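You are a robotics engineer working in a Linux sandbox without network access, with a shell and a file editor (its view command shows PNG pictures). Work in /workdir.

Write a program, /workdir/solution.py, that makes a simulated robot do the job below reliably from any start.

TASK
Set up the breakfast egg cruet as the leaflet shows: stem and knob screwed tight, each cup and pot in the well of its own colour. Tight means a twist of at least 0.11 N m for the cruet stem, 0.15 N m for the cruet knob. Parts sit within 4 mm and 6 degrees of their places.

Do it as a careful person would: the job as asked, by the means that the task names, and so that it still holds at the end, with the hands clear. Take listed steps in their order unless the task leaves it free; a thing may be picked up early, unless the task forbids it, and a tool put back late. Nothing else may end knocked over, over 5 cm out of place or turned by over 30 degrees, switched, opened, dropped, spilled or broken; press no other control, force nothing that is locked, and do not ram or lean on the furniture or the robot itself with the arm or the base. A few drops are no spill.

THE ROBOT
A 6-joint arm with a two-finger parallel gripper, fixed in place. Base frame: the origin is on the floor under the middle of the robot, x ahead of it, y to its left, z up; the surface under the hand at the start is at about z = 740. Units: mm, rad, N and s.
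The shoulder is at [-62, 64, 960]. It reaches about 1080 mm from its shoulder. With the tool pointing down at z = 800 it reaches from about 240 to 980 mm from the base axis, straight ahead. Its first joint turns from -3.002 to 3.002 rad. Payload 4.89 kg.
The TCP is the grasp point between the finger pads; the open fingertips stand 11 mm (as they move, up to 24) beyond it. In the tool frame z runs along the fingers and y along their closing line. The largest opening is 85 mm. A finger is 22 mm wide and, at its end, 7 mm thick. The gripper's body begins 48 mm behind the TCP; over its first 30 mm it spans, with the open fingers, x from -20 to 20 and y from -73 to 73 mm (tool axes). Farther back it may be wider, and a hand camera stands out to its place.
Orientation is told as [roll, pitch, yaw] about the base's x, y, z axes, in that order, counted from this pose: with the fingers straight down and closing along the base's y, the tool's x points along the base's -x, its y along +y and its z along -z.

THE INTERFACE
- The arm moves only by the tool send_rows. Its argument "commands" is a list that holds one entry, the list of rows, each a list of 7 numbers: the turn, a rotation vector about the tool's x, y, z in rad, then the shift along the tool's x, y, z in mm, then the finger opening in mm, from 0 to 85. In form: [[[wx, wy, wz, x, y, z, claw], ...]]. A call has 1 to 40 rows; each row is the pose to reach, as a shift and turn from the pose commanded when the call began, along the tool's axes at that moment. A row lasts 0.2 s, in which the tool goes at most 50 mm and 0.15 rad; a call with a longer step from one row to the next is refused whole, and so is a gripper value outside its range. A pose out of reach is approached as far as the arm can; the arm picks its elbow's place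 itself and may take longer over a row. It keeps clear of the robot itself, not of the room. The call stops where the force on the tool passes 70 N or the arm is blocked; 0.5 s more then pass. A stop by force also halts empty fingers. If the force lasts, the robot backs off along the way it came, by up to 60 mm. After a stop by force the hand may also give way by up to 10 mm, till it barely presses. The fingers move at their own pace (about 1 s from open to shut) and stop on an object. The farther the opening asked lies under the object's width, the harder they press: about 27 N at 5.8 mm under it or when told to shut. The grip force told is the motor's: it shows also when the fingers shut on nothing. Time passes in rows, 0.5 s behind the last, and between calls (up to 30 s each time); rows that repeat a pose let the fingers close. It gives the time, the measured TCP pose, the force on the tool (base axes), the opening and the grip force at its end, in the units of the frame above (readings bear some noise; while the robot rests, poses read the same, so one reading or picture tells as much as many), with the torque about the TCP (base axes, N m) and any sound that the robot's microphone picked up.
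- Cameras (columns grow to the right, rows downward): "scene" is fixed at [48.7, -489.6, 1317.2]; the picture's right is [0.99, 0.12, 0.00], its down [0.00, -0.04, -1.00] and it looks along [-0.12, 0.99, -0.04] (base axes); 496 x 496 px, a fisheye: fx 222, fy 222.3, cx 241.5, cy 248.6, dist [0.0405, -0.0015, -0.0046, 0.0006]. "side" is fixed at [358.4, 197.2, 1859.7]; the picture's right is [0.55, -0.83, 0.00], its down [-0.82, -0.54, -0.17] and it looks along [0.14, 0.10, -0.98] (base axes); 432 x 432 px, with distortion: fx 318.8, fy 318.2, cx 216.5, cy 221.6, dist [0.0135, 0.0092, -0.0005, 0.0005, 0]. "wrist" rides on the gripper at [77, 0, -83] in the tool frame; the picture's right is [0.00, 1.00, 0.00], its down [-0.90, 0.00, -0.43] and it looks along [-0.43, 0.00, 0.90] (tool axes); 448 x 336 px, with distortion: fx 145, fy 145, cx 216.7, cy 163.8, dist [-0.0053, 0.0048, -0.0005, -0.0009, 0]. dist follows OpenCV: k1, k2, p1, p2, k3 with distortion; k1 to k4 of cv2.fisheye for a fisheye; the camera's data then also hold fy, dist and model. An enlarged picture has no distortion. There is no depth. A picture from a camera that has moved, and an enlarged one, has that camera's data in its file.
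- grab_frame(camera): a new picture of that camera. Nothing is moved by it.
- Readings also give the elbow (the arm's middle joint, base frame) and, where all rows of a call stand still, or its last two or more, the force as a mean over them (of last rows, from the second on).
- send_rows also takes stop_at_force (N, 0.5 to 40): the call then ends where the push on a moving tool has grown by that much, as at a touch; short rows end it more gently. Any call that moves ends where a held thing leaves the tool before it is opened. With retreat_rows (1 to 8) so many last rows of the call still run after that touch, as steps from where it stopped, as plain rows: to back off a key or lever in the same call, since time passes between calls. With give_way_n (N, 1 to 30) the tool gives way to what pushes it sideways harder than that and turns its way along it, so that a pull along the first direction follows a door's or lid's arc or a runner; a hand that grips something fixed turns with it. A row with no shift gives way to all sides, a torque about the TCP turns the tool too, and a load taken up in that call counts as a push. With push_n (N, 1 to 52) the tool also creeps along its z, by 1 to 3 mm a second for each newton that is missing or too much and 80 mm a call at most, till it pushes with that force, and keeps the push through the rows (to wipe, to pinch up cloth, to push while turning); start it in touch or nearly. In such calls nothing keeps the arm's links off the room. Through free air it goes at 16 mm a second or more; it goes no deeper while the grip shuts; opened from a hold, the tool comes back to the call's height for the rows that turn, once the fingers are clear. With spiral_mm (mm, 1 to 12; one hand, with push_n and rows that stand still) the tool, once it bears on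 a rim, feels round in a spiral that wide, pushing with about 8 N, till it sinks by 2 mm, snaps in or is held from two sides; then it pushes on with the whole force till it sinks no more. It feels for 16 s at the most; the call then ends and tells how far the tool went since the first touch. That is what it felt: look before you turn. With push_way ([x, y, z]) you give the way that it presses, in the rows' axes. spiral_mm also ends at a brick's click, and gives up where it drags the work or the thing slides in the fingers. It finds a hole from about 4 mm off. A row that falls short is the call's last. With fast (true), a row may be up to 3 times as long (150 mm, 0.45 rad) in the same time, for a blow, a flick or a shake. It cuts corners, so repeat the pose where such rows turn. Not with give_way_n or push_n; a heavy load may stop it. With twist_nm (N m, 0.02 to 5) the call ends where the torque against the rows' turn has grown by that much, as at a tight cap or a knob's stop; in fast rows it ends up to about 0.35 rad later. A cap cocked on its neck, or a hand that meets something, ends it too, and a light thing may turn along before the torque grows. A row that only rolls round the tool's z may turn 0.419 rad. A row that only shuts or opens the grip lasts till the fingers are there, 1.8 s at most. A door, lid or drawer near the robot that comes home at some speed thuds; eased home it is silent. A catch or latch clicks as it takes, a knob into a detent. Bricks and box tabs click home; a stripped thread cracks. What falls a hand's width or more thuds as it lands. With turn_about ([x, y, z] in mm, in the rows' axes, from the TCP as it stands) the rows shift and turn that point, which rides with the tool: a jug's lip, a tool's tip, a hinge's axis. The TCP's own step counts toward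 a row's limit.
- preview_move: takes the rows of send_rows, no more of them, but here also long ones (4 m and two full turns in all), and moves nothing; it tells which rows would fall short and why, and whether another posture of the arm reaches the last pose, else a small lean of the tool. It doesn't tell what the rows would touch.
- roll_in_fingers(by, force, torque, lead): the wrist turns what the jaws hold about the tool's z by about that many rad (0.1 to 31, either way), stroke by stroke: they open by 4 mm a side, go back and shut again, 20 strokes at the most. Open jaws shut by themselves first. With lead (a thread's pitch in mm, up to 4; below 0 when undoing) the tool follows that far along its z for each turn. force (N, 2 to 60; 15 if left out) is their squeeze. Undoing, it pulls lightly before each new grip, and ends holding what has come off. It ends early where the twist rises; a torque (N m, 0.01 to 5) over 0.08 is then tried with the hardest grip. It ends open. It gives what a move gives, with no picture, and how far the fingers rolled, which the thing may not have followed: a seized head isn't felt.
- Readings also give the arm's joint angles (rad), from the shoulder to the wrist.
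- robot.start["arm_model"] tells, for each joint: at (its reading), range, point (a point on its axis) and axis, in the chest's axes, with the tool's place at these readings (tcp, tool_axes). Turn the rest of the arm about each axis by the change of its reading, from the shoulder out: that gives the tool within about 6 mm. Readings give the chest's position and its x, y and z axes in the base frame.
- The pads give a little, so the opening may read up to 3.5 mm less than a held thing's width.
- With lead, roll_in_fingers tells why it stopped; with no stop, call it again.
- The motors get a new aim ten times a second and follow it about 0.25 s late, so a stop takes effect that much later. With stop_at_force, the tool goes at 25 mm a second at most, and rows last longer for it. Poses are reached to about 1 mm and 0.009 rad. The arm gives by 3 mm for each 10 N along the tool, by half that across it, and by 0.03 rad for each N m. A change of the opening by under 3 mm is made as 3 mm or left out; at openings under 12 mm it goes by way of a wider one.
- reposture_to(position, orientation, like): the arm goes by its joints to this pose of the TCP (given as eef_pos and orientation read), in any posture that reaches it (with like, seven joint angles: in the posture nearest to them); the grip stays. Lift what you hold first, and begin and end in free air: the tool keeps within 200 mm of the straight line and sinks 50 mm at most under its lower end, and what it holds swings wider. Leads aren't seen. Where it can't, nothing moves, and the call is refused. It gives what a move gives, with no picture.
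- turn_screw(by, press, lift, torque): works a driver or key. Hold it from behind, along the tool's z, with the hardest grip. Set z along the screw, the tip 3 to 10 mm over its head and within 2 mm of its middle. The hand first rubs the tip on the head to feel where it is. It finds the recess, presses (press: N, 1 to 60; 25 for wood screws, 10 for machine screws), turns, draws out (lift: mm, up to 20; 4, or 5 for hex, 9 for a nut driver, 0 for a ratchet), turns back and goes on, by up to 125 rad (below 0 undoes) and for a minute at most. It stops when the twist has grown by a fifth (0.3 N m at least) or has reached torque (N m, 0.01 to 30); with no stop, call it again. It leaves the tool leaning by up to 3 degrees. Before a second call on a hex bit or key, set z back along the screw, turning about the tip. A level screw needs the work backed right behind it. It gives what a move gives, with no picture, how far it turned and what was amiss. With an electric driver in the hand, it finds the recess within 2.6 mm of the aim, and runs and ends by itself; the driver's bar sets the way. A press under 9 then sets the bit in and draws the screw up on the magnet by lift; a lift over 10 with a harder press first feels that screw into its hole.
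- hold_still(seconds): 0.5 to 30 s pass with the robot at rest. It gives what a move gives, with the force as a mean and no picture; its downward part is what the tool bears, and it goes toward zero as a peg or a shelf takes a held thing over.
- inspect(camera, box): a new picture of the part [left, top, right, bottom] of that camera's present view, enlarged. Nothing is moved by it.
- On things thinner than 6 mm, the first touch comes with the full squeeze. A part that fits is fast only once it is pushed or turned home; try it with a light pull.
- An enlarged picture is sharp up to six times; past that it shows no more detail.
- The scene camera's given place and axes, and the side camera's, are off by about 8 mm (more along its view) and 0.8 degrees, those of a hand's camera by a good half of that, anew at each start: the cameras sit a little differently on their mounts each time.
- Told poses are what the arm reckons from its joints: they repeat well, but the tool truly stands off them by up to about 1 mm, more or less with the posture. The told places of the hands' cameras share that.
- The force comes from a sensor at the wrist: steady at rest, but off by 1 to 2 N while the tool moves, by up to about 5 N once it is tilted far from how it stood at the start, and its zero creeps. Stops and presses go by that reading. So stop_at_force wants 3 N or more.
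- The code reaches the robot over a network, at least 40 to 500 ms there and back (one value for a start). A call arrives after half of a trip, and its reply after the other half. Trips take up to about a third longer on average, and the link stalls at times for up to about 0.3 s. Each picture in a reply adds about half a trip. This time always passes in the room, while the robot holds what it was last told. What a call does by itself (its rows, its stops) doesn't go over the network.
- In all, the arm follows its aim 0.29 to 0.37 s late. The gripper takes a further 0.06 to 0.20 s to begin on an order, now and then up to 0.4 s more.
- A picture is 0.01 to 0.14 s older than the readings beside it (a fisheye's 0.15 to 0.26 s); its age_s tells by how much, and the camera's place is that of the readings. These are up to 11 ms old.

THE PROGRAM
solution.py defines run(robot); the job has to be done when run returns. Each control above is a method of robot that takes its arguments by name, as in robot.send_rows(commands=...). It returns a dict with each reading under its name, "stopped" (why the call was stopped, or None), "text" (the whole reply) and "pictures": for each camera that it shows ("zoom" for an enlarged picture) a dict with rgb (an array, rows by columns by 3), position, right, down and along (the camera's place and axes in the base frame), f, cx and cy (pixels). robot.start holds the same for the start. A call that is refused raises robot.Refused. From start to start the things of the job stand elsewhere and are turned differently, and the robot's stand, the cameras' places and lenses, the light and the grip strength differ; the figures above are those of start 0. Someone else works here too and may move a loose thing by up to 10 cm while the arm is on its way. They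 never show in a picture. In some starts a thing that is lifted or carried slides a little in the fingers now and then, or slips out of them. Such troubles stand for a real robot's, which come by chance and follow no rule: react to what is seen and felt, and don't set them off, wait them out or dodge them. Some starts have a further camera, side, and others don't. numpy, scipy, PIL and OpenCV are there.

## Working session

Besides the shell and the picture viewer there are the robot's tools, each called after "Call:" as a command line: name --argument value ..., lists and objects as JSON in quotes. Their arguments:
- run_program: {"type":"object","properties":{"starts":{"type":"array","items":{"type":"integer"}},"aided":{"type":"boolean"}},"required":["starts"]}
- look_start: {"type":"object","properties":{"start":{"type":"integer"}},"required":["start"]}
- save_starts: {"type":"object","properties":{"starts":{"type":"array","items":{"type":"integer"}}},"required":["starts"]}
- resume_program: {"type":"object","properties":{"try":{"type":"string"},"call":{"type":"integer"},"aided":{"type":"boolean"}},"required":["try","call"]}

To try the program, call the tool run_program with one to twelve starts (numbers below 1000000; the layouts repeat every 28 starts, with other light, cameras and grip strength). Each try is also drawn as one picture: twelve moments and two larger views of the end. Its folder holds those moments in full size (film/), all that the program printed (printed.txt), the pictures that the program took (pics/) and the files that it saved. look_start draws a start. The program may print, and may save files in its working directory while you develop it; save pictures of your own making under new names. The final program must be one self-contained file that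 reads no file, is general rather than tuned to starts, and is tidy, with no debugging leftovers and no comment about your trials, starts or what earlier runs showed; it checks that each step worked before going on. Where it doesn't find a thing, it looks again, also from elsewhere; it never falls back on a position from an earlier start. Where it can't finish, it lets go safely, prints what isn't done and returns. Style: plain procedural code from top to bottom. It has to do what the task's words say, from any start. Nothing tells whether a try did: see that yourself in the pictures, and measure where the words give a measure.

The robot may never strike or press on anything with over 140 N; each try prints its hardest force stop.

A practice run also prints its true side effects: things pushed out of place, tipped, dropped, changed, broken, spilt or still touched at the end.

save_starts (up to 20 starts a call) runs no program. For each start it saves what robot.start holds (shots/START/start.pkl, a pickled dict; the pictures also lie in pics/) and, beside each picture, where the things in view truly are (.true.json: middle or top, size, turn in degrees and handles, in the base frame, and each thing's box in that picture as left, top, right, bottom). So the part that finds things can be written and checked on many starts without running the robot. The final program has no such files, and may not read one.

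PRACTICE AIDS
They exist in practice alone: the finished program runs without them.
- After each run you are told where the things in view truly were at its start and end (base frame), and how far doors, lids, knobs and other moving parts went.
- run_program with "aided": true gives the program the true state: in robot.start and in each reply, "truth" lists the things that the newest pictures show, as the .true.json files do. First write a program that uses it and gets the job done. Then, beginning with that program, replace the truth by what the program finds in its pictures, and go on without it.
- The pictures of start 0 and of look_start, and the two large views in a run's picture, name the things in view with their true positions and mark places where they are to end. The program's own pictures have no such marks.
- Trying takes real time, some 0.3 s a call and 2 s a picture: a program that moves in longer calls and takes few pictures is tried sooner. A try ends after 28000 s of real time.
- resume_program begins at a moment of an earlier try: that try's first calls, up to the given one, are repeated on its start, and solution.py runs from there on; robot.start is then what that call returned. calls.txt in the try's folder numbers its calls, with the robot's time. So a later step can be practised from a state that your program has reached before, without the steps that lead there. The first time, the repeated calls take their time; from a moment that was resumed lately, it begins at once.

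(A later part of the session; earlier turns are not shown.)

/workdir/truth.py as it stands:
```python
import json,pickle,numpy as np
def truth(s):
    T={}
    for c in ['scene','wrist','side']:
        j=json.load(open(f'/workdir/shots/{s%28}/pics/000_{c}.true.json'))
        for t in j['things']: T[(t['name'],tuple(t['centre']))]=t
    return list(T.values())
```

```bash
cd /workdir && cat dev_survey.py && cat t4.py t5.py
```

```text
import sys; sys.path.insert(0,'/workdir')
import pickle, numpy as np
from scipy.spatial.transform import Rotation
from truth import truth
FLIP=np.diag([-1.,1,-1]); UP=np.array([0,0,1.])
def turn(v): return Rotation.from_rotvec(v).as_matrix()
def heading(a): return np.array([np.cos(a),np.sin(a),0])
def wrap(a): return (a+np.pi)%(2*np.pi)-np.pi
def tool_axes(yaw,lean): return turn(yaw*UP)@turn([0,-lean,0])@FLIP
def run(robot):
    S={}; shots=[]
    def rd(r):
        S['r']=r; S['p']=np.array(r['eef_pos']); S['A']=A=Rotation.from_euler('xyz',r['orientation']).as_matrix()@FLIP
        j=r['joint angles']; rough=j[0]-j[-1]; yaw=rough+wrap(np.arctan2(-A[0,1],A[1,1])-rough)
        S['pose']=np.r_[S['p'],yaw,np.arctan2(A[:,2]@heading(yaw),-A[2,2])]
    def go(goal,gap=85):
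        a=S['pose']; goal=np.array(goal,float); d=goal-a
        n=int(np.ceil(max(np.linalg.norm(d[:3])/45,np.hypot(d[3],d[4])/.14,1)))
        P=[a+d*k/n for k in range(1,n+1)]+[goal]
        while P:
            rows=[[*map(float,Rotation.from_matrix(S['A'].T@tool_axes(*q[3:])).as_rotvec()),*map(float,S['A'].T@(q[:3]-S['p'])),gap] for q in P[:20]]; P=P[20:]
            rd(robot.send_rows(commands=[rows]))
        if abs(S['pose']-goal)[:3].max()>5: print(goal.round(2),S['r']['text'])
    def shot(name,box):
        shots.append((name,robot.inspect(camera='wrist',box=box)['pictures']['zoom'],S['r']['eef_pos'],S['r']['orientation']))
    def station(name,az,r,lean):
        go([*(r*heading(az))[:2],1150,az,lean]); shot(name+'a',[0,0,250,188]); shot(name+'b',[198,0,448,188])
    rd(robot.start)
    for s in range(28):
        st=pickle.load(open(f'/workdir/shots/{s}/start.pkl','rb'))
        if np.abs(np.array(st['eef_pos'])-S['p']).max()<3: break
    B=np.array([t for t in truth(s) if t['name']=='cruet base'][0]['centre']); az=np.arctan2(B[1],B[0])
    go(np.r_[S['p'][:2],1150,0,0])
    station('first',np.arctan2(S['p'][1],S['p'][0]),480,.25)
    for k,(dy,z,back) in enumerate([(0,1000,30),(1.6,1000,30),(1.6,860,45),(0,860,45),(-1.6,860,45),(-1.6,1000,30)]):
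        go([*(B+back*heading(az+dy))[:2],z,az+dy,0]); shot('cal%d'%k,[100,12,335,188] if z>900 else [92,0,342,188])
    go(np.r_[S['p'][:2],1150,az-1,0])
    for k,(d,r,lean) in enumerate([(-.55,480,.15),(-.6,760,.2),(-.2,760,.2),(.2,760,.2),(.6,760,.2),(.55,480,.15),(0,480,.25)]):
        station('st%d'%k,az+d,r,lean)
    if s==0:
        for gap,yaw in ((85,1.45),(85,-.12),(50,1.45),(22,1.45)):
            go([330,150,1150,yaw,0],gap); go([330,150,1150,yaw,0],gap)
            shots.append(('grip',robot.inspect(camera='scene',box=[300,205,420,325])['pictures']['zoom'],S['r']['eef_pos'],S['r']['orientation']))
    pickle.dump(shots,open('shots.pkl','wb'))
from dv import *
out={}
for s in map(int,sys.argv[1:]):
    V=views(survey_run(s)); T=truth(s); t0=time.time()
    tb=[t for t in T if t['name']=='cruet base'][0]
    places=grid(np.array([0,0,TABLE]),950,9); places=places[(span(places,np.zeros(3))>380)&(abs(wrap(bearing(places)-bearing(V['firsta'].axes[:,2])*0-bearing(V['firsta'].eye)))<1.1)]
    base=find_board([V['firsta'],V['firstb']],'base',places,yaws(0,np.pi,.08),1)
    print(s,'first',base.place[:2]-tb['centre'][:2],round(base.score,2),'%.1fs'%(time.time()-t0),end=' | ')
    c,base,res=calibrate([V['cal%d'%k] for k in range(6)]+[V[n] for n in('firsta','firstb','st6a','st6b') if shows(V[n],base.place+[0,0,18])],base)
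    for v in V.values(): mount(v,c)
    base=refine([V['cal%d'%k] for k in range(6)],base,[3,3,0,0,0,.03])
    print(c[:3],np.degrees(c[3:]),'res %.2f'%res,base.place[:2]-tb['centre'][:2],'%.1f'%np.degrees(wrap(bearing(base.axes[:,0])-np.radians(tb['yaw']),np.pi)),round(base.score,2),'%.1fs'%(time.time()-t0))
    W=[v for n,v in V.items() if n[0]!='c']
    az=bearing(base.place)
    places=grid(base.place,600,10); places=places[(span(places,np.zeros(3))>380)&(span(places,np.zeros(3))<1150)]
    leaf=find_board(W,'leaflet',places[span(places,np.zeros(3))>span(base.place,np.zeros(3))],yaws(az-.8,az+.8,.05),3); print('%.2f %.1fs'%(leaf.score,time.time()-t0),end=' ')
    rack=find_board(W,'rack',places,yaws(0,np.pi,.1),3); print('%.2f %.1fs'%(rack.score,time.time()-t0),rack.place[:2]-np.mean([t['centre'][:2] for t in T if t['name']=='egg spoon'],0),end=' ')
    tray=find_board(W,'tray',places,yaws(0,np.pi/2,.13),3); print('%.2f %.1fs'%(tray.score,time.time()-t0))
    pickle.dump((c,[vars(t) for t in(base,leaf,rack,tray)]),open(f'v/boards{s}.pkl','wb'))
from dv import *
R=[]
for s in map(int,sys.argv[2:]):
    c,B=pickle.load(open(f'v/boards{s}.pkl','rb')); B=[Record(**b) for b in B]
    V=views(survey_run(s),c); T=truth(s); t0=time.time()
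    W=[v for n,v in V.items() if n[0]!='c']
    places=grid(B[0].place,750,3); places=places[(span(places,np.zeros(3))>330)&(span(places,np.zeros(3))<1170)]
    for b,(x0,x1,y) in zip(B,[(-145,145,85),(0,170,211),(-105,105,30),(-70,70,70)]):
        l=(places-b.place)@b.axes; places=places[~((l[:,0]>x0)&(l[:,0]<x1)&(abs(l[:,1])<y))]
    n0=len(places); places=busy(W,places,25)
    taken=[np.array(x['centre']) for x in T]; extra=[]
    for kind,n in (('cup',4),('egg',4),('pot',2),('ring',1),('knob',1),('stem',1)):
        sc=rate(W,kind,places,[LEVEL],1.0,3)[0]; got=False
        for k in range(n+5):
            i=sc.argmax(); t=refine(W,thing_at(kind,places[i]),[3,3,0,0,0,0])
            near=[x['name'] for x in T if np.hypot(*(t.place[:2]-x['centre'][:2]))<4 and x['name'].endswith(kind)]
            name=near[0] if near else 'false '+kind
            if kind in('knob','stem') and not got and min(span(t.place,q) for q in taken)>35: name=kind; got=True; taken.append(t.place); extra.append('%s r=%.0f'%(kind,span(t.place,np.array([60,0,0]))))
            R.append((s,name,sc[i],t.score,*colour_of(W,t),((t.place-B[1].place)@B[1].axes)[0])); sc[span(places,places[i])<25]=-1
    print(s,n0,len(places),'%.1fs'%(time.time()-t0),extra)
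pickle.dump(R,open(sys.argv[1],'wb'))
```

View /workdir/start0/pics/000_side.png

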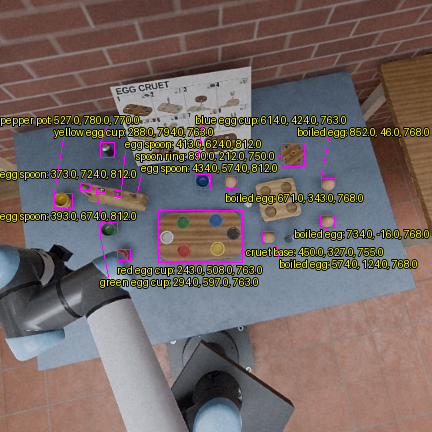

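```bash
cd /workdir && cat truth.py sheet.py && python3 -c "
from truth import truth
import json
for t in truth(0): print({k:v for k,v in t.items() if k!='box'})
" && ls runs/010_start0 runs | head -60
```

```text
import json,pickle,numpy as np
def truth(s):
    T={}
    for c in ['scene','wrist','side']:
        j=json.load(open(f'/workdir/shots/{s%28}/pics/000_{c}.true.json'))
        for t in j['things']: T[(t['name'],tuple(t['centre']))]=t
    return list(T.values())
import sys,cv2,numpy as np,glob
def sheet(fs,out,cols=2,scale=2,label=True):
    ims=[]
    for f in fs:
        im=cv2.imread(f) if isinstance(f,str) else f
        im=cv2.resize(im,None,fx=scale,fy=scale,interpolation=cv2.INTER_CUBIC if scale>1 else cv2.INTER_AREA)
        if label and isinstance(f,str): cv2.putText(im,f.split('/')[-1][:-4],(5,18),0,0.55,(0,255,255),1)
        ims.append(im)
    H=max(i.shape[0] for i in ims); W=max(i.shape[1] for i in ims)
    rows=(len(ims)+cols-1)//cols
    S=np.zeros((rows*H,cols*W,3),np.uint8)
    for k,i in enumerate(ims):
        S[k//cols*H:k//cols*H+i.shape[0],k%cols*W:k%cols*W+i.shape[1]]=i
    cv2.imwrite(out,S)
if __name__=='__main__':
    sheet(sys.argv[4:],sys.argv[1],int(sys.argv[2]),float(sys.argv[3]))
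{'name': 'cruet base', 'centre': [450.0, 327.0, 755.0], 'size': [290.0, 170.0, 30.0], 'yaw': -53.0, 'tilt': 0, 'foot_top_z': [740.0, 770.0]}
{'name': 'spoon ring', 'centre': [890.0, 212.0, 750.0], 'size': [86.0, 86.0, 20.0], 'yaw': 164.0, 'tilt': 0, 'foot_top_z': [740.0, 760.0]}
{'name': 'red egg cup', 'centre': [243.0, 508.0, 763.0], 'size': [50.0, 50.0, 46.0], 'yaw': 47.0, 'tilt': 0, 'foot_top_z': [740.0, 786.0]}
{'name': 'boiled egg', 'centre': [734.0, -16.0, 768.0], 'size': [43.0, 43.0, 55.0], 'yaw': 37.0, 'tilt': 0, 'foot_top_z': [740.0, 795.0]}
{'name': 'egg spoon', 'centre': [373.0, 724.0, 812.0], 'size': [22.0, 13.0, 116.0], 'yaw': -68.0, 'tilt': 0, 'foot_top_z': [754.0, 870.0]}
{'name': 'yellow egg cup', 'centre': [288.0, 794.0, 763.0], 'size': [50.0, 50.0, 46.0], 'yaw': 148.0, 'tilt': 0, 'foot_top_z': [740.0, 786.0]}
{'name': 'boiled egg', 'centre': [671.0, 343.0, 768.0], 'size': [43.0, 43.0, 55.0], 'yaw': -127.0, 'tilt': 0, 'foot_top_z': [740.0, 795.0]}
{'name': 'egg spoon', 'centre': [393.0, 674.0, 812.0], 'size': [22.0, 13.0, 116.0], 'yaw': -68.0, 'tilt': 0, 'foot_top_z': [754.0, 870.0]}
{'name': 'green egg cup', 'centre': [294.0, 597.0, 763.0], 'size': [50.0, 50.0, 46.0], 'yaw': 51.0, 'tilt': 0, 'foot_top_z': [740.0, 786.0]}
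{'name': 'boiled egg', 'centre': [574.0, 124.0, 768.0], 'size': [43.0, 43.0, 55.0], 'yaw': -102.0, 'tilt': 0, 'foot_top_z': [740.0, 795.0]}
{'name': 'egg spoon', 'centre': [413.0, 624.0, 812.0], 'size': [22.0, 13.0, 116.0], 'yaw': -68.0, 'tilt': 0, 'foot_top_z': [754.0, 870.0]}
{'name': 'blue egg cup', 'centre': [614.0, 424.0, 763.0], 'size': [50.0, 50.0, 46.0], 'yaw': -117.0, 'tilt': 0, 'foot_top_z': [740.0, 786.0]}
{'name': 'boiled egg', 'centre': [852.0, 46.0, 768.0], 'size': [43.0, 43.0, 55.0], 'yaw': 40.0, 'tilt': 0, 'foot_top_z': [740.0, 795.0]}
{'name': 'egg spoon', 'centre': [434.0, 574.0, 812.0], 'size': [22.0, 13.0, 116.0], 'yaw': -68.0, 'tilt': 0, 'foot_top_z': [754.0, 870.0]}
{'name': 'salt pot', 'centre': [156.0, 474.0, 770.0], 'size': [32.0, 32.0, 60.0], 'yaw': 99.0, 'tilt': 0, 'foot_top_z': [740.0, 800.0]}
{'name': 'pepper pot', 'centre': [527.0, 780.0, 770.0], 'size': [32.0, 32.0, 60.0], 'yaw': -124.0, 'tilt': 0, 'foot_top_z': [740.0, 800.0]}
runs:
003_start0
004_start0
005_start0
006_start0
007_start0
007_start10
007_start14
007_start15
007_start5
007_start8
008_start0
009_start0
010_start0
010_start1
010_start10
010_start11
010_start2
010_start3
010_start4
010_start5
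010_start6
010_start7
010_start8
010_start9

runs/010_start0:
calls.txt
film
film.png
pics
printed.txt
shots.pkl
solution.py
```

Call:
run_program --starts '[12,13,14,15,16,17,18,19,20,21,22,23]' --aided true

```text
start 12: the program ran to its end; ended at 40 s after 38 calls; force stops 0; side effects: none; picture: runs/011_start12/film.png
truly, at the start (base frame, mm): cruet base middle [564.0, 312.0, 755.0], turned 47.0 degrees; spoon ring middle [748.0, 261.0, 750.0], turned 153.0 degrees; red egg cup middle [376.0, 330.0, 763.0], turned 64.0 degrees; boiled egg middle [1004.0, 160.0, 768.0], turned -49.0 degrees; egg spoon middle [450.0, 623.0, 812.0], turned -47.0 degrees; yellow egg cup middle [377.0, 476.0, 763.0], turned 74.0 degrees; boiled egg middle [616.0, 98.0, 768.0], turned -84.0 degrees; egg spoon middle [487.0, 583.0, 812.0], turned -47.0 degrees; green egg cup middle [309.0, 392.0, 763.0], turned -37.0 degrees; boiled egg middle [891.0, -11.0, 768.0], turned 25.0 degrees; egg spoon middle [524.0, 544.0, 812.0], turned -47.0 degrees; blue egg cup middle [438.0, 404.0, 763.0], turned 98.0 degrees; boiled egg middle [909.0, 153.0, 768.0], turned 46.0 degrees; egg spoon middle [561.0, 505.0, 812.0], turned -47.0 degrees; salt pot middle [242.0, 499.0, 770.0], turned -67.0 degrees; pepper pot middle [322.0, 642.0, 770.0], turned -112.0 degrees
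truly, at the end (base frame, mm): cruet base middle [564.0, 312.0, 755.0], turned 47.0 degrees; spoon ring middle [748.0, 261.0, 750.0], turned 153.0 degrees; red egg cup middle [376.0, 330.0, 763.0], turned 64.0 degrees; boiled egg middle [1004.0, 160.0, 768.0], turned -49.0 degrees; egg spoon middle [450.0, 623.0, 812.0], turned -47.0 degrees; yellow egg cup middle [377.0, 476.0, 763.0], turned 74.0 degrees; boiled egg middle [616.0, 98.0, 768.0], turned -84.0 degrees; egg spoon middle [487.0, 583.0, 812.0], turned -47.0 degrees; green egg cup middle [309.0, 392.0, 763.0], turned -37.0 degrees; boiled egg middle [891.0, -11.0, 768.0], turned 25.0 degrees; egg spoon middle [524.0, 544.0, 812.0], turned -47.0 degrees; blue egg cup middle [438.0, 404.0, 763.0], turned 98.0 degrees; boiled egg middle [909.0, 153.0, 768.0], turned 46.0 degrees; egg spoon middle [561.0, 505.0, 812.0], turned -47.0 degrees; salt pot middle [242.0, 499.0, 770.0], turned -67.0 degrees; pepper pot middle [322.0, 642.0, 770.0], turned -112.0 degrees

start 13: the program ran to its end; ended at 38 s after 38 calls; force stops 0; side effects: none; picture: runs/011_start13/film.png
truly, at the start (base frame, mm): cruet base middle [499.0, -47.0, 755.0], turned -63.0 degrees; spoon ring middle [730.0, -170.0, 750.0], turned -150.0 degrees; red egg cup middle [623.0, 280.0, 763.0], turned 162.0 degrees; boiled egg middle [663.0, -531.0, 768.0], turned 134.0 degrees; egg spoon middle [784.0, 246.0, 812.0], turned -93.0 degrees; yellow egg cup middle [376.0, 226.0, 763.0], turned 124.0 degrees; boiled egg middle [394.0, -457.0, 768.0], turned 80.0 degrees; egg spoon middle [781.0, 192.0, 812.0], turned -93.0 degrees; green egg cup middle [821.0, 401.0, 763.0], turned 69.0 degrees; boiled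 egg middle [736.0, -36.0, 768.0], turned -161.0 degrees; egg spoon middle [778.0, 138.0, 812.0], turned -93.0 degrees; blue egg cup middle [683.0, 144.0, 763.0], turned 0.0 degrees; boiled egg middle [795.0, -409.0, 768.0], turned 72.0 degrees; egg spoon middle [775.0, 84.0, 812.0], turned -93.0 degrees; salt pot middle [695.0, 309.0, 770.0], turned -172.0 degrees; pepper pot middle [524.0, 194.0, 770.0], turned 85.0 degrees
truly, at the end (base frame, mm): cruet base middle [499.0, -47.0, 755.0], turned -63.0 degrees; spoon ring middle [730.0, -170.0, 750.0], turned -150.0 degrees; red egg cup middle [623.0, 280.0, 763.0], turned 162.0 degrees; boiled egg middle [663.0, -531.0, 768.0], turned 134.0 degrees; egg spoon middle [784.0, 246.0, 812.0], turned -93.0 degrees; yellow egg cup middle [376.0, 226.0, 763.0], turned 124.0 degrees; boiled egg middle [394.0, -457.0, 768.0], turned 80.0 degrees; egg spoon middle [781.0, 192.0, 812.0], turned -93.0 degrees; green egg cup middle [821.0, 401.0, 763.0], turned 69.0 degrees; boiled egg middle [736.0, -36.0, 768.0], turned -161.0 degrees; egg spoon middle [778.0, 138.0, 812.0], turned -93.0 degrees; blue egg cup middle [683.0, 144.0, 763.0], turned 0.0 degrees; boiled egg middle [795.0, -409.0, 768.0], turned 72.0 degrees; egg spoon middle [775.0, 84.0, 812.0], turned -93.0 degrees; salt pot middle [695.0, 309.0, 770.0], turned -172.0 degrees; pepper pot middle [524.0, 194.0, 770.0], turned 85.0 degrees

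start 14: the program ran to its end; ended at 46 s after 38 calls; force stops 0; side effects: none; picture: runs/011_start14/film.png
truly, at the start (base frame, mm): cruet base middle [591.0, 495.0, 755.0], turned 34.0 degrees; spoon ring middle [936.0, 408.0, 750.0], turned -22.0 degrees; red egg cup middle [499.0, 629.0, 763.0], turned -160.0 degrees; boiled egg middle [659.0, 307.0, 768.0], turned -144.0 degrees; egg spoon middle [462.0, 818.0, 812.0], turned -45.0 degrees; yellow egg cup middle [349.0, 548.0, 763.0], turned 38.0 degrees; boiled egg middle [554.0, 249.0, 768.0], turned 138.0 degrees; egg spoon middle [500.0, 779.0, 812.0], turned -45.0 degrees; green egg cup middle [263.0, 747.0, 763.0], turned 117.0 degrees; boiled egg middle [711.0, 100.0, 768.0], turned -70.0 degrees; egg spoon middle [539.0, 741.0, 812.0], turned -45.0 degrees; blue egg cup middle [294.0, 633.0, 763.0], turned -140.0 degrees; boiled egg middle [772.0, 447.0, 768.0], turned 107.0 degrees; egg spoon middle [577.0, 703.0, 812.0], turned -45.0 degrees; salt pot middle [588.0, 867.0, 770.0], turned -154.0 degrees; pepper pot middle [374.0, 721.0, 770.0], turned -13.0 degrees
truly, at the end (base frame, mm): cruet base middle [591.0, 495.0, 755.0], turned 34.0 degrees; spoon ring middle [936.0, 408.0, 750.0], turned -22.0 degrees; red egg cup middle [499.0, 629.0, 763.0], turned -160.0 degrees; boiled egg middle [659.0, 307.0, 768.0], turned -144.0 degrees; egg spoon middle [462.0, 818.0, 812.0], turned -45.0 degrees; yellow egg cup middle [349.0, 548.0, 763.0], turned 38.0 degrees; boiled egg middle [554.0, 249.0, 768.0], turned 138.0 degrees; egg spoon middle [500.0, 779.0, 812.0], turned -45.0 degrees; green egg cup middle [263.0, 747.0, 763.0], turned 117.0 degrees; boiled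 egg middle [711.0, 100.0, 768.0], turned -70.0 degrees; egg spoon middle [539.0, 741.0, 812.0], turned -45.0 degrees; blue egg cup middle [294.0, 633.0, 763.0], turned -140.0 degrees; boiled egg middle [772.0, 447.0, 768.0], turned 107.0 degrees; egg spoon middle [577.0, 703.0, 812.0], turned -45.0 degrees; salt pot middle [588.0, 867.0, 770.0], turned -154.0 degrees; pepper pot middle [374.0, 721.0, 770.0], turned -13.0 degrees
[3.6798e+02 3.0821e+02 1.1500e+03 7.0000e-01 2.5000e-01] time_s: 45.3
eef_pos: [232.3, 400.6, 1149.3]
orientation: [0.002, -0.188, 1.051]
wrist_force: [-0.1, -0.4, 0.2]
ft_torque: [0.05, 0.03, 0.0]
finger_gap: 85.1
gripper_force: 0.1
joint angles: [0.827, -0.295, 0.0, 1.861, 1.751, 1.529, -0.22]
elbow: [-29.2, -86.0, 1367.2]
out of reach, approached as far as the arm can: row 3 (row 3: the arm would meet the robot's body; short by 35.0 mm and 0.07 rad)
joints allow a turn about the tool's z of: [3.142, -2.793]
chest position: [0.2, 0.1, 959.9]
chest axes: [[1.0, -0.0001, 0.0], [0.0001, 1.0, 0.0], [0.0, 0.0, 1.0]]

start 15: the program ran to its end; ended at 60 s after 38 calls; force stops 0; side effects: none; picture: runs/011_start15/film.png
truly, at the start (base frame, mm): cruet base middle [518.0, 310.0, 755.0], turned -42.0 degrees; spoon ring middle [954.0, 106.0, 750.0], turned 45.0 degrees; red egg cup middle [332.0, 411.0, 763.0], turned -89.0 degrees; boiled egg middle [685.0, 474.0, 768.0], turned 174.0 degrees; egg spoon middle [323.0, 665.0, 812.0], turned -39.0 degrees; yellow egg cup middle [246.0, 517.0, 763.0], turned -68.0 degrees; boiled egg middle [701.0, 118.0, 768.0], turned -147.0 degrees; egg spoon middle [365.0, 631.0, 812.0], turned -39.0 degrees; green egg cup middle [522.0, 510.0, 763.0], turned 12.0 degrees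; boiled egg middle [780.0, 347.0, 768.0], turned -75.0 degrees; egg spoon middle [407.0, 598.0, 812.0], turned -39.0 degrees; blue egg cup middle [242.0, 718.0, 763.0], turned 112.0 degrees; boiled egg middle [851.0, 280.0, 768.0], turned 74.0 degrees; egg spoon middle [449.0, 564.0, 812.0], turned -39.0 degrees; salt pot middle [110.0, 584.0, 770.0], turned -143.0 degrees; pepper pot middle [412.0, 788.0, 770.0], turned -17.0 degrees
truly, at the end (base frame, mm): cruet base middle [518.0, 310.0, 755.0], turned -42.0 degrees; spoon ring middle [954.0, 106.0, 750.0], turned 45.0 degrees; red egg cup middle [332.0, 411.0, 763.0], turned -89.0 degrees; boiled egg middle [685.0, 474.0, 768.0], turned 174.0 degrees; egg spoon middle [323.0, 665.0, 812.0], turned -39.0 degrees; yellow egg cup middle [246.0, 517.0, 763.0], turned -68.0 degrees; boiled egg middle [701.0, 118.0, 768.0], turned -147.0 degrees; egg spoon middle [365.0, 631.0, 812.0], turned -39.0 degrees; green egg cup middle [522.0, 510.0, 763.0], turned 12.0 degrees; boiled egg middle [780.0, 347.0, 768.0], turned -75.0 degrees; egg spoon middle [407.0, 598.0, 812.0], turned -39.0 degrees; blue egg cup middle [242.0, 718.0, 763.0], turned 112.0 degrees; boiled egg middle [851.0, 280.0, 768.0], turned 74.0 degrees; egg spoon middle [449.0, 564.0, 812.0], turned -39.0 degrees; salt pot middle [110.0, 584.0, 770.0], turned -143.0 degrees; pepper pot middle [412.0, 788.0, 770.0], turned -17.0 degrees

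start 16: the program ran to its end; ended at 46 s after 38 calls; force stops 0; side effects: none; picture: runs/011_start16/film.png
truly, at the start (base frame, mm): cruet base middle [550.0, 320.0, 755.0], turned -143.0 degrees; spoon ring middle [943.0, 266.0, 750.0], turned 172.0 degrees; red egg cup middle [465.0, 505.0, 763.0], turned 15.0 degrees; boiled egg middle [724.0, -19.0, 768.0], turned 76.0 degrees; egg spoon middle [417.0, 682.0, 812.0], turned -37.0 degrees; yellow egg cup middle [333.0, 525.0, 763.0], turned -155.0 degrees; boiled egg middle [809.0, 295.0, 768.0], turned 50.0 degrees; egg spoon middle [460.0, 649.0, 812.0], turned -37.0 degrees; green egg cup middle [278.0, 719.0, 763.0], turned -8.0 degrees; boiled egg middle [798.0, 12.0, 768.0], turned 107.0 degrees; egg spoon middle [502.0, 616.0, 812.0], turned -37.0 degrees; blue egg cup middle [225.0, 562.0, 763.0], turned 71.0 degrees; boiled egg middle [964.0, 112.0, 768.0], turned 67.0 degrees; egg spoon middle [545.0, 584.0, 812.0], turned -37.0 degrees; salt pot middle [584.0, 812.0, 770.0], turned 176.0 degrees; pepper pot middle [320.0, 644.0, 770.0], turned -99.0 degrees
truly, at the end (base frame, mm): cruet base middle [550.0, 320.0, 755.0], turned -143.0 degrees; spoon ring middle [943.0, 266.0, 750.0], turned 172.0 degrees; red egg cup middle [465.0, 505.0, 763.0], turned 15.0 degrees; boiled egg middle [724.0, -19.0, 768.0], turned 76.0 degrees; egg spoon middle [417.0, 682.0, 812.0], turned -37.0 degrees; yellow egg cup middle [333.0, 525.0, 763.0], turned -155.0 degrees; boiled egg middle [809.0, 295.0, 768.0], turned 50.0 degrees; egg spoon middle [460.0, 649.0, 812.0], turned -37.0 degrees; green egg cup middle [278.0, 719.0, 763.0], turned -8.0 degrees; boiled egg middle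 [798.0, 12.0, 768.0], turned 107.0 degrees; egg spoon middle [502.0, 616.0, 812.0], turned -37.0 degrees; blue egg cup middle [225.0, 562.0, 763.0], turned 71.0 degrees; boiled egg middle [964.0, 112.0, 768.0], turned 67.0 degrees; egg spoon middle [545.0, 584.0, 812.0], turned -37.0 degrees; salt pot middle [584.0, 812.0, 770.0], turned 176.0 degrees; pepper pot middle [320.0, 644.0, 770.0], turned -99.0 degrees

start 17: the program ran to its end; ended at 43 s after 38 calls; force stops 0; side effects: none; picture: runs/011_start17/film.png
truly, at the start (base frame, mm): cruet base middle [390.0, 446.0, 755.0], turned 26.0 degrees; spoon ring middle [714.0, 423.0, 750.0], turned -42.0 degrees; red egg cup middle [332.0, 680.0, 763.0], turned -20.0 degrees; boiled egg middle [803.0, 471.0, 768.0], turned 66.0 degrees; egg spoon middle [196.0, 910.0, 812.0], turned -40.0 degrees; yellow egg cup middle [118.0, 846.0, 763.0], turned 116.0 degrees; boiled egg middle [482.0, 257.0, 768.0], turned 69.0 degrees; egg spoon middle [238.0, 875.0, 812.0], turned -40.0 degrees; green egg cup middle [209.0, 722.0, 763.0], turned 49.0 degrees; boiled egg middle [806.0, 213.0, 768.0], turned 156.0 degrees; egg spoon middle [279.0, 840.0, 812.0], turned -40.0 degrees; blue egg cup middle [167.0, 525.0, 763.0], turned -115.0 degrees; boiled egg middle [863.0, 366.0, 768.0], turned 174.0 degrees; egg spoon middle [320.0, 805.0, 812.0], turned -40.0 degrees; salt pot middle [424.0, 946.0, 770.0], turned -171.0 degrees; pepper pot middle [386.0, 879.0, 770.0], turned -17.0 degrees
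truly, at the end (base frame, mm): cruet base middle [390.0, 446.0, 755.0], turned 26.0 degrees; spoon ring middle [714.0, 423.0, 750.0], turned -42.0 degrees; red egg cup middle [332.0, 680.0, 763.0], turned -20.0 degrees; boiled egg middle [803.0, 471.0, 768.0], turned 66.0 degrees; egg spoon middle [196.0, 910.0, 812.0], turned -40.0 degrees; yellow egg cup middle [118.0, 846.0, 763.0], turned 116.0 degrees; boiled egg middle [482.0, 257.0, 768.0], turned 69.0 degrees; egg spoon middle [238.0, 875.0, 812.0], turned -40.0 degrees; green egg cup middle [209.0, 722.0, 763.0], turned 49.0 degrees; boiled egg middle [806.0, 213.0, 768.0], turned 156.0 degrees; egg spoon middle [279.0, 840.0, 812.0], turned -40.0 degrees; blue egg cup middle [167.0, 525.0, 763.0], turned -115.0 degrees; boiled egg middle [863.0, 366.0, 768.0], turned 174.0 degrees; egg spoon middle [320.0, 805.0, 812.0], turned -40.0 degrees; salt pot middle [424.0, 946.0, 770.0], turned -171.0 degrees; pepper pot middle [386.0, 879.0, 770.0], turned -17.0 degrees
[3.1597e+02 3.6134e+02 1.1500e+03 8.5000e-01 2.5000e-01] time_s: 42.6
eef_pos: [180.6, 426.4, 1151.2]
orientation: [-0.002, -0.195, 1.173]
wrist_force: [-1.4, -0.7, 0.7]
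ft_torque: [0.09, -0.16, -0.02]
finger_gap: 85.3
gripper_force: 0.1
joint angles: [0.967, -0.278, 0.0, 1.847, 1.759, 1.534, -0.202]
elbow: [-12.1, -92.2, 1369.1]
out of reach, approached as far as the arm can: row 3 (row 3: the arm would meet the robot's body; short by 20.0 mm and 0.035 rad)
joints allow a turn about the tool's z of: [3.142, -2.793]
chest position: [0.1, 0.1, 959.9]
chest axes: [[1.0, -0.0001, 0.0], [0.0001, 1.0, 0.0], [0.0, 0.0, 1.0]]

start 18: the program ran to its end; ended at 56 s after 38 calls; force stops 0; side effects: none; picture: runs/011_start18/film.png
truly, at the start (base frame, mm): cruet base middle [517.0, 459.0, 755.0], turned -146.0 degrees; spoon ring middle [945.0, 419.0, 750.0], turned -97.0 degrees; red egg cup middle [397.0, 750.0, 763.0], turned 135.0 degrees; boiled egg middle [756.0, 33.0, 768.0], turned -150.0 degrees; egg spoon middle [399.0, 889.0, 812.0], turned -46.0 degrees; yellow egg cup middle [680.0, 640.0, 763.0], turned -103.0 degrees; boiled egg middle [744.0, 544.0, 768.0], turned 21.0 degrees; egg spoon middle [436.0, 850.0, 812.0], turned -46.0 degrees; green egg cup middle [491.0, 672.0, 763.0], turned -157.0 degrees; boiled egg middle [831.0, 62.0, 768.0], turned -175.0 degrees; egg spoon middle [474.0, 811.0, 812.0], turned -46.0 degrees; blue egg cup middle [346.0, 531.0, 763.0], turned 58.0 degrees; boiled egg middle [647.0, 354.0, 768.0], turned -40.0 degrees; egg spoon middle [511.0, 772.0, 812.0], turned -46.0 degrees; salt pot middle [247.0, 489.0, 770.0], turned 80.0 degrees; pepper pot middle [242.0, 699.0, 770.0], turned 32.0 degrees
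truly, at the end (base frame, mm): cruet base middle [517.0, 459.0, 755.0], turned -146.0 degrees; spoon ring middle [945.0, 419.0, 750.0], turned -97.0 degrees; red egg cup middle [397.0, 750.0, 763.0], turned 135.0 degrees; boiled egg middle [756.0, 33.0, 768.0], turned -150.0 degrees; egg spoon middle [399.0, 889.0, 812.0], turned -46.0 degrees; yellow egg cup middle [680.0, 640.0, 763.0], turned -103.0 degrees; boiled egg middle [744.0, 544.0, 768.0], turned 21.0 degrees; egg spoon middle [436.0, 850.0, 812.0], turned -46.0 degrees; green egg cup middle [491.0, 672.0, 763.0], turned -157.0 degrees; boiled egg middle [831.0, 62.0, 768.0], turned -175.0 degrees; egg spoon middle [474.0, 811.0, 812.0], turned -46.0 degrees; blue egg cup middle [346.0, 531.0, 763.0], turned 58.0 degrees; boiled egg middle [647.0, 354.0, 768.0], turned -40.0 degrees; egg spoon middle [511.0, 772.0, 812.0], turned -46.0 degrees; salt pot middle [247.0, 489.0, 770.0], turned 80.0 degrees; pepper pot middle [242.0, 699.0, 770.0], turned 32.0 degrees
[3.5895e+02 3.1868e+02 1.1500e+03 7.3000e-01 2.5000e-01] time_s: 54.5
eef_pos: [220.6, 407.6, 1149.5]
orientation: [0.004, -0.189, 1.075]
wrist_force: [-0.2, 0.3, 0.4]
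ft_torque: [-0.01, -0.02, -0.03]
finger_gap: 85.0
gripper_force: 0.0
joint angles: [0.86, -0.288, 0.0, 1.855, 1.751, 1.527, -0.211]
elbow: [-23.9, -87.2, 1367.0]
out of reach, approached as far as the arm can: row 3 (row 3: the arm would meet the robot's body; short by 34.0 mm and 0.07 rad)
joints allow a turn about the tool's z of: [3.142, -2.793]
chest position: [0.1, 0.0, 960.0]
chest axes: [[1.0, 0.0, 0.0], [0.0, 1.0, 0.0], [0.0, 0.0, 1.0]]

start 19: the program ran to its end; ended at 48 s after 38 calls; force stops 0; side effects: none; picture: runs/011_start19/film.png
truly, at the start (base frame, mm): cruet base middle [627.0, 282.0, 755.0], turned -154.0 degrees; spoon ring middle [901.0, 244.0, 750.0], turned -26.0 degrees; red egg cup middle [393.0, 404.0, 763.0], turned 7.0 degrees; boiled egg middle [843.0, -170.0, 768.0], turned 60.0 degrees; egg spoon middle [498.0, 641.0, 812.0], turned -45.0 degrees; yellow egg cup middle [473.0, 755.0, 763.0], turned -162.0 degrees; boiled egg middle [688.0, 42.0, 768.0], turned -79.0 degrees; egg spoon middle [536.0, 602.0, 812.0], turned -45.0 degrees; green egg cup middle [256.0, 393.0, 763.0], turned 52.0 degrees; boiled egg middle [787.0, -34.0, 768.0], turned 17.0 degrees; egg spoon middle [574.0, 564.0, 812.0], turned -45.0 degrees; blue egg cup middle [253.0, 502.0, 763.0], turned 127.0 degrees; boiled egg middle [1013.0, 61.0, 768.0], turned -172.0 degrees; egg spoon middle [612.0, 526.0, 812.0], turned -45.0 degrees; salt pot middle [472.0, 442.0, 770.0], turned 9.0 degrees; pepper pot middle [595.0, 657.0, 770.0], turned 97.0 degrees
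truly, at the end (base frame, mm): cruet base middle [627.0, 282.0, 755.0], turned -154.0 degrees; spoon ring middle [901.0, 244.0, 750.0], turned -26.0 degrees; red egg cup middle [393.0, 404.0, 763.0], turned 7.0 degrees; boiled egg middle [843.0, -170.0, 768.0], turned 60.0 degrees; egg spoon middle [498.0, 641.0, 812.0], turned -45.0 degrees; yellow egg cup middle [473.0, 755.0, 763.0], turned -162.0 degrees; boiled egg middle [688.0, 42.0, 768.0], turned -79.0 degrees; egg spoon middle [536.0, 602.0, 812.0], turned -45.0 degrees; green egg cup middle [256.0, 393.0, 763.0], turned 52.0 degrees; boiled egg middle [787.0, -34.0, 768.0], turned 17.0 degrees; egg spoon middle [574.0, 564.0, 812.0], turned -45.0 degrees; blue egg cup middle [253.0, 502.0, 763.0], turned 127.0 degrees; boiled egg middle [1013.0, 61.0, 768.0], turned -172.0 degrees; egg spoon middle [612.0, 526.0, 812.0], turned -45.0 degrees; salt pot middle [472.0, 442.0, 770.0], turned 9.0 degrees; pepper pot middle [595.0, 657.0, 770.0], turned 97.0 degrees

start 20: the program ran to its end; ended at 40 s after 38 calls; force stops 0; side effects: none; picture: runs/011_start20/film.png
truly, at the start (base frame, mm): cruet base middle [549.0, 276.0, 755.0], turned 32.0 degrees; spoon ring middle [869.0, 271.0, 750.0], turned -35.0 degrees; red egg cup middle [403.0, 522.0, 763.0], turned 64.0 degrees; boiled egg middle [751.0, 408.0, 768.0], turned -106.0 degrees; egg spoon middle [454.0, 715.0, 812.0], turned -46.0 degrees; yellow egg cup middle [312.0, 636.0, 763.0], turned -170.0 degrees; boiled egg middle [624.0, 100.0, 768.0], turned -45.0 degrees; egg spoon middle [492.0, 676.0, 812.0], turned -46.0 degrees; green egg cup middle [409.0, 382.0, 763.0], turned -131.0 degrees; boiled egg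 middle [908.0, 129.0, 768.0], turned 70.0 degrees; egg spoon middle [529.0, 637.0, 812.0], turned -46.0 degrees; blue egg cup middle [614.0, 511.0, 763.0], turned 87.0 degrees; boiled egg middle [763.0, -39.0, 768.0], turned 173.0 degrees; egg spoon middle [566.0, 598.0, 812.0], turned -46.0 degrees; salt pot middle [485.0, 547.0, 770.0], turned -78.0 degrees; pepper pot middle [241.0, 715.0, 770.0], turned -16.0 degrees
truly, at the end (base frame, mm): cruet base middle [549.0, 276.0, 755.0], turned 32.0 degrees; spoon ring middle [869.0, 271.0, 750.0], turned -35.0 degrees; red egg cup middle [403.0, 522.0, 763.0], turned 64.0 degrees; boiled egg middle [751.0, 408.0, 768.0], turned -106.0 degrees; egg spoon middle [454.0, 715.0, 812.0], turned -46.0 degrees; yellow egg cup middle [312.0, 636.0, 763.0], turned -170.0 degrees; boiled egg middle [624.0, 100.0, 768.0], turned -45.0 degrees; egg spoon middle [492.0, 676.0, 812.0], turned -46.0 degrees; green egg cup middle [409.0, 382.0, 763.0], turned -131.0 degrees; boiled egg middle [908.0, 129.0, 768.0], turned 70.0 degrees; egg spoon middle [529.0, 637.0, 812.0], turned -46.0 degrees; blue egg cup middle [614.0, 511.0, 763.0], turned 87.0 degrees; boiled egg middle [763.0, -39.0, 768.0], turned 173.0 degrees; egg spoon middle [566.0, 598.0, 812.0], turned -46.0 degrees; salt pot middle [485.0, 547.0, 770.0], turned -78.0 degrees; pepper pot middle [241.0, 715.0, 770.0], turned -16.0 degrees

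start 21: the program ran to its end; ended at 49 s after 38 calls; force stops 0; side effects: none; picture: runs/011_start21/film.png
truly, at the start (base frame, mm): cruet base middle [581.0, 285.0, 755.0], turned 48.0 degrees; spoon ring middle [906.0, 233.0, 750.0], turned 141.0 degrees; red egg cup middle [306.0, 282.0, 763.0], turned 10.0 degrees; boiled egg middle [607.0, 113.0, 768.0], turned 26.0 degrees; egg spoon middle [388.0, 739.0, 812.0], turned -46.0 degrees; yellow egg cup middle [303.0, 689.0, 763.0], turned -58.0 degrees; boiled egg middle [1000.0, 198.0, 768.0], turned 57.0 degrees; egg spoon middle [425.0, 700.0, 812.0], turned -46.0 degrees; green egg cup middle [431.0, 344.0, 763.0], turned -66.0 degrees; boiled egg middle [880.0, -70.0, 768.0], turned 52.0 degrees; egg spoon middle [463.0, 661.0, 812.0], turned -46.0 degrees; blue egg cup middle [590.0, 498.0, 763.0], turned 33.0 degrees; boiled egg middle [668.0, -25.0, 768.0], turned 4.0 degrees; egg spoon middle [500.0, 622.0, 812.0], turned -46.0 degrees; salt pot middle [413.0, 552.0, 770.0], turned 14.0 degrees; pepper pot middle [210.0, 561.0, 770.0], turned -27.0 degrees
truly, at the end (base frame, mm): cruet base middle [581.0, 285.0, 755.0], turned 48.0 degrees; spoon ring middle [906.0, 233.0, 750.0], turned 141.0 degrees; red egg cup middle [306.0, 282.0, 763.0], turned 10.0 degrees; boiled egg middle [607.0, 113.0, 768.0], turned 26.0 degrees; egg spoon middle [388.0, 739.0, 812.0], turned -46.0 degrees; yellow egg cup middle [303.0, 689.0, 763.0], turned -58.0 degrees; boiled egg middle [1000.0, 198.0, 768.0], turned 57.0 degrees; egg spoon middle [425.0, 700.0, 812.0], turned -46.0 degrees; green egg cup middle [431.0, 344.0, 763.0], turned -66.0 degrees; boiled egg middle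 [880.0, -70.0, 768.0], turned 52.0 degrees; egg spoon middle [463.0, 661.0, 812.0], turned -46.0 degrees; blue egg cup middle [590.0, 498.0, 763.0], turned 33.0 degrees; boiled egg middle [668.0, -25.0, 768.0], turned 4.0 degrees; egg spoon middle [500.0, 622.0, 812.0], turned -46.0 degrees; salt pot middle [413.0, 552.0, 770.0], turned 14.0 degrees; pepper pot middle [210.0, 561.0, 770.0], turned -27.0 degrees

start 22: the program ran to its end; ended at 45 s after 38 calls; force stops 0; side effects: none; picture: runs/011_start22/film.png
truly, at the start (base frame, mm): cruet base middle [640.0, 271.0, 755.0], turned -136.0 degrees; spoon ring middle [1020.0, 286.0, 750.0], turned -39.0 degrees; red egg cup middle [625.0, 474.0, 763.0], turned -114.0 degrees; boiled egg middle [1000.0, 33.0, 768.0], turned -89.0 degrees; egg spoon middle [391.0, 698.0, 812.0], turned -42.0 degrees; yellow egg cup middle [334.0, 564.0, 763.0], turned -58.0 degrees; boiled egg middle [833.0, 24.0, 768.0], turned 120.0 degrees; egg spoon middle [432.0, 663.0, 812.0], turned -42.0 degrees; green egg cup middle [770.0, 489.0, 763.0], turned -63.0 degrees; boiled egg middle [846.0, 398.0, 768.0], turned -64.0 degrees; egg spoon middle [472.0, 627.0, 812.0], turned -42.0 degrees; blue egg cup middle [436.0, 380.0, 763.0], turned 8.0 degrees; boiled egg middle [685.0, 61.0, 768.0], turned -60.0 degrees; egg spoon middle [513.0, 591.0, 812.0], turned -42.0 degrees; salt pot middle [525.0, 721.0, 770.0], turned 129.0 degrees; pepper pot middle [312.0, 408.0, 770.0], turned 166.0 degrees
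truly, at the end (base frame, mm): cruet base middle [640.0, 271.0, 755.0], turned -136.0 degrees; spoon ring middle [1020.0, 286.0, 750.0], turned -39.0 degrees; red egg cup middle [625.0, 474.0, 763.0], turned -114.0 degrees; boiled egg middle [1000.0, 33.0, 768.0], turned -89.0 degrees; egg spoon middle [391.0, 698.0, 812.0], turned -42.0 degrees; yellow egg cup middle [334.0, 564.0, 763.0], turned -58.0 degrees; boiled egg middle [833.0, 24.0, 768.0], turned 120.0 degrees; egg spoon middle [432.0, 663.0, 812.0], turned -42.0 degrees; green egg cup middle [770.0, 489.0, 763.0], turned -63.0 degrees; boiled egg middle [846.0, 398.0, 768.0], turned -64.0 degrees; egg spoon middle [472.0, 627.0, 812.0], turned -42.0 degrees; blue egg cup middle [436.0, 380.0, 763.0], turned 8.0 degrees; boiled egg middle [685.0, 61.0, 768.0], turned -60.0 degrees; egg spoon middle [513.0, 591.0, 812.0], turned -42.0 degrees; salt pot middle [525.0, 721.0, 770.0], turned 129.0 degrees; pepper pot middle [312.0, 408.0, 770.0], turned 166.0 degrees

start 23: the program ran to its end; ended at 54 s after 38 calls; force stops 0; side effects: none; picture: runs/011_start23/film.png
truly, at the start (base frame, mm): cruet base middle [472.0, 325.0, 755.0], turned 65.0 degrees; spoon ring middle [781.0, 374.0, 750.0], turned -48.0 degrees; red egg cup middle [392.0, 499.0, 763.0], turned -78.0 degrees; boiled egg middle [885.0, 35.0, 768.0], turned 6.0 degrees; egg spoon middle [416.0, 743.0, 812.0], turned -45.0 degrees; yellow egg cup middle [308.0, 759.0, 763.0], turned -49.0 degrees; boiled egg middle [652.0, 189.0, 768.0], turned -14.0 degrees; egg spoon middle [454.0, 705.0, 812.0], turned -45.0 degrees; green egg cup middle [680.0, 428.0, 763.0], turned 30.0 degrees; boiled egg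 middle [685.0, 47.0, 768.0], turned -56.0 degrees; egg spoon middle [492.0, 666.0, 812.0], turned -45.0 degrees; blue egg cup middle [620.0, 545.0, 763.0], turned 71.0 degrees; boiled egg middle [959.0, 231.0, 768.0], turned 120.0 degrees; egg spoon middle [530.0, 628.0, 812.0], turned -45.0 degrees; salt pot middle [278.0, 508.0, 770.0], turned -122.0 degrees; pepper pot middle [572.0, 765.0, 770.0], turned -121.0 degrees
truly, at the end (base frame, mm): cruet base middle [472.0, 325.0, 755.0], turned 65.0 degrees; spoon ring middle [781.0, 374.0, 750.0], turned -48.0 degrees; red egg cup middle [392.0, 499.0, 763.0], turned -78.0 degrees; boiled egg middle [885.0, 35.0, 768.0], turned 6.0 degrees; egg spoon middle [416.0, 743.0, 812.0], turned -45.0 degrees; yellow egg cup middle [308.0, 759.0, 763.0], turned -49.0 degrees; boiled egg middle [652.0, 189.0, 768.0], turned -14.0 degrees; egg spoon middle [454.0, 705.0, 812.0], turned -45.0 degrees; green egg cup middle [680.0, 428.0, 763.0], turned 30.0 degrees; boiled egg middle [685.0, 47.0, 768.0], turned -56.0 degrees; egg spoon middle [492.0, 666.0, 812.0], turned -45.0 degrees; blue egg cup middle [620.0, 545.0, 763.0], turned 71.0 degrees; boiled egg middle [959.0, 231.0, 768.0], turned 120.0 degrees; egg spoon middle [530.0, 628.0, 812.0], turned -45.0 degrees; salt pot middle [278.0, 508.0, 770.0], turned -122.0 degrees; pepper pot middle [572.0, 765.0, 770.0], turned -121.0 degrees
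```

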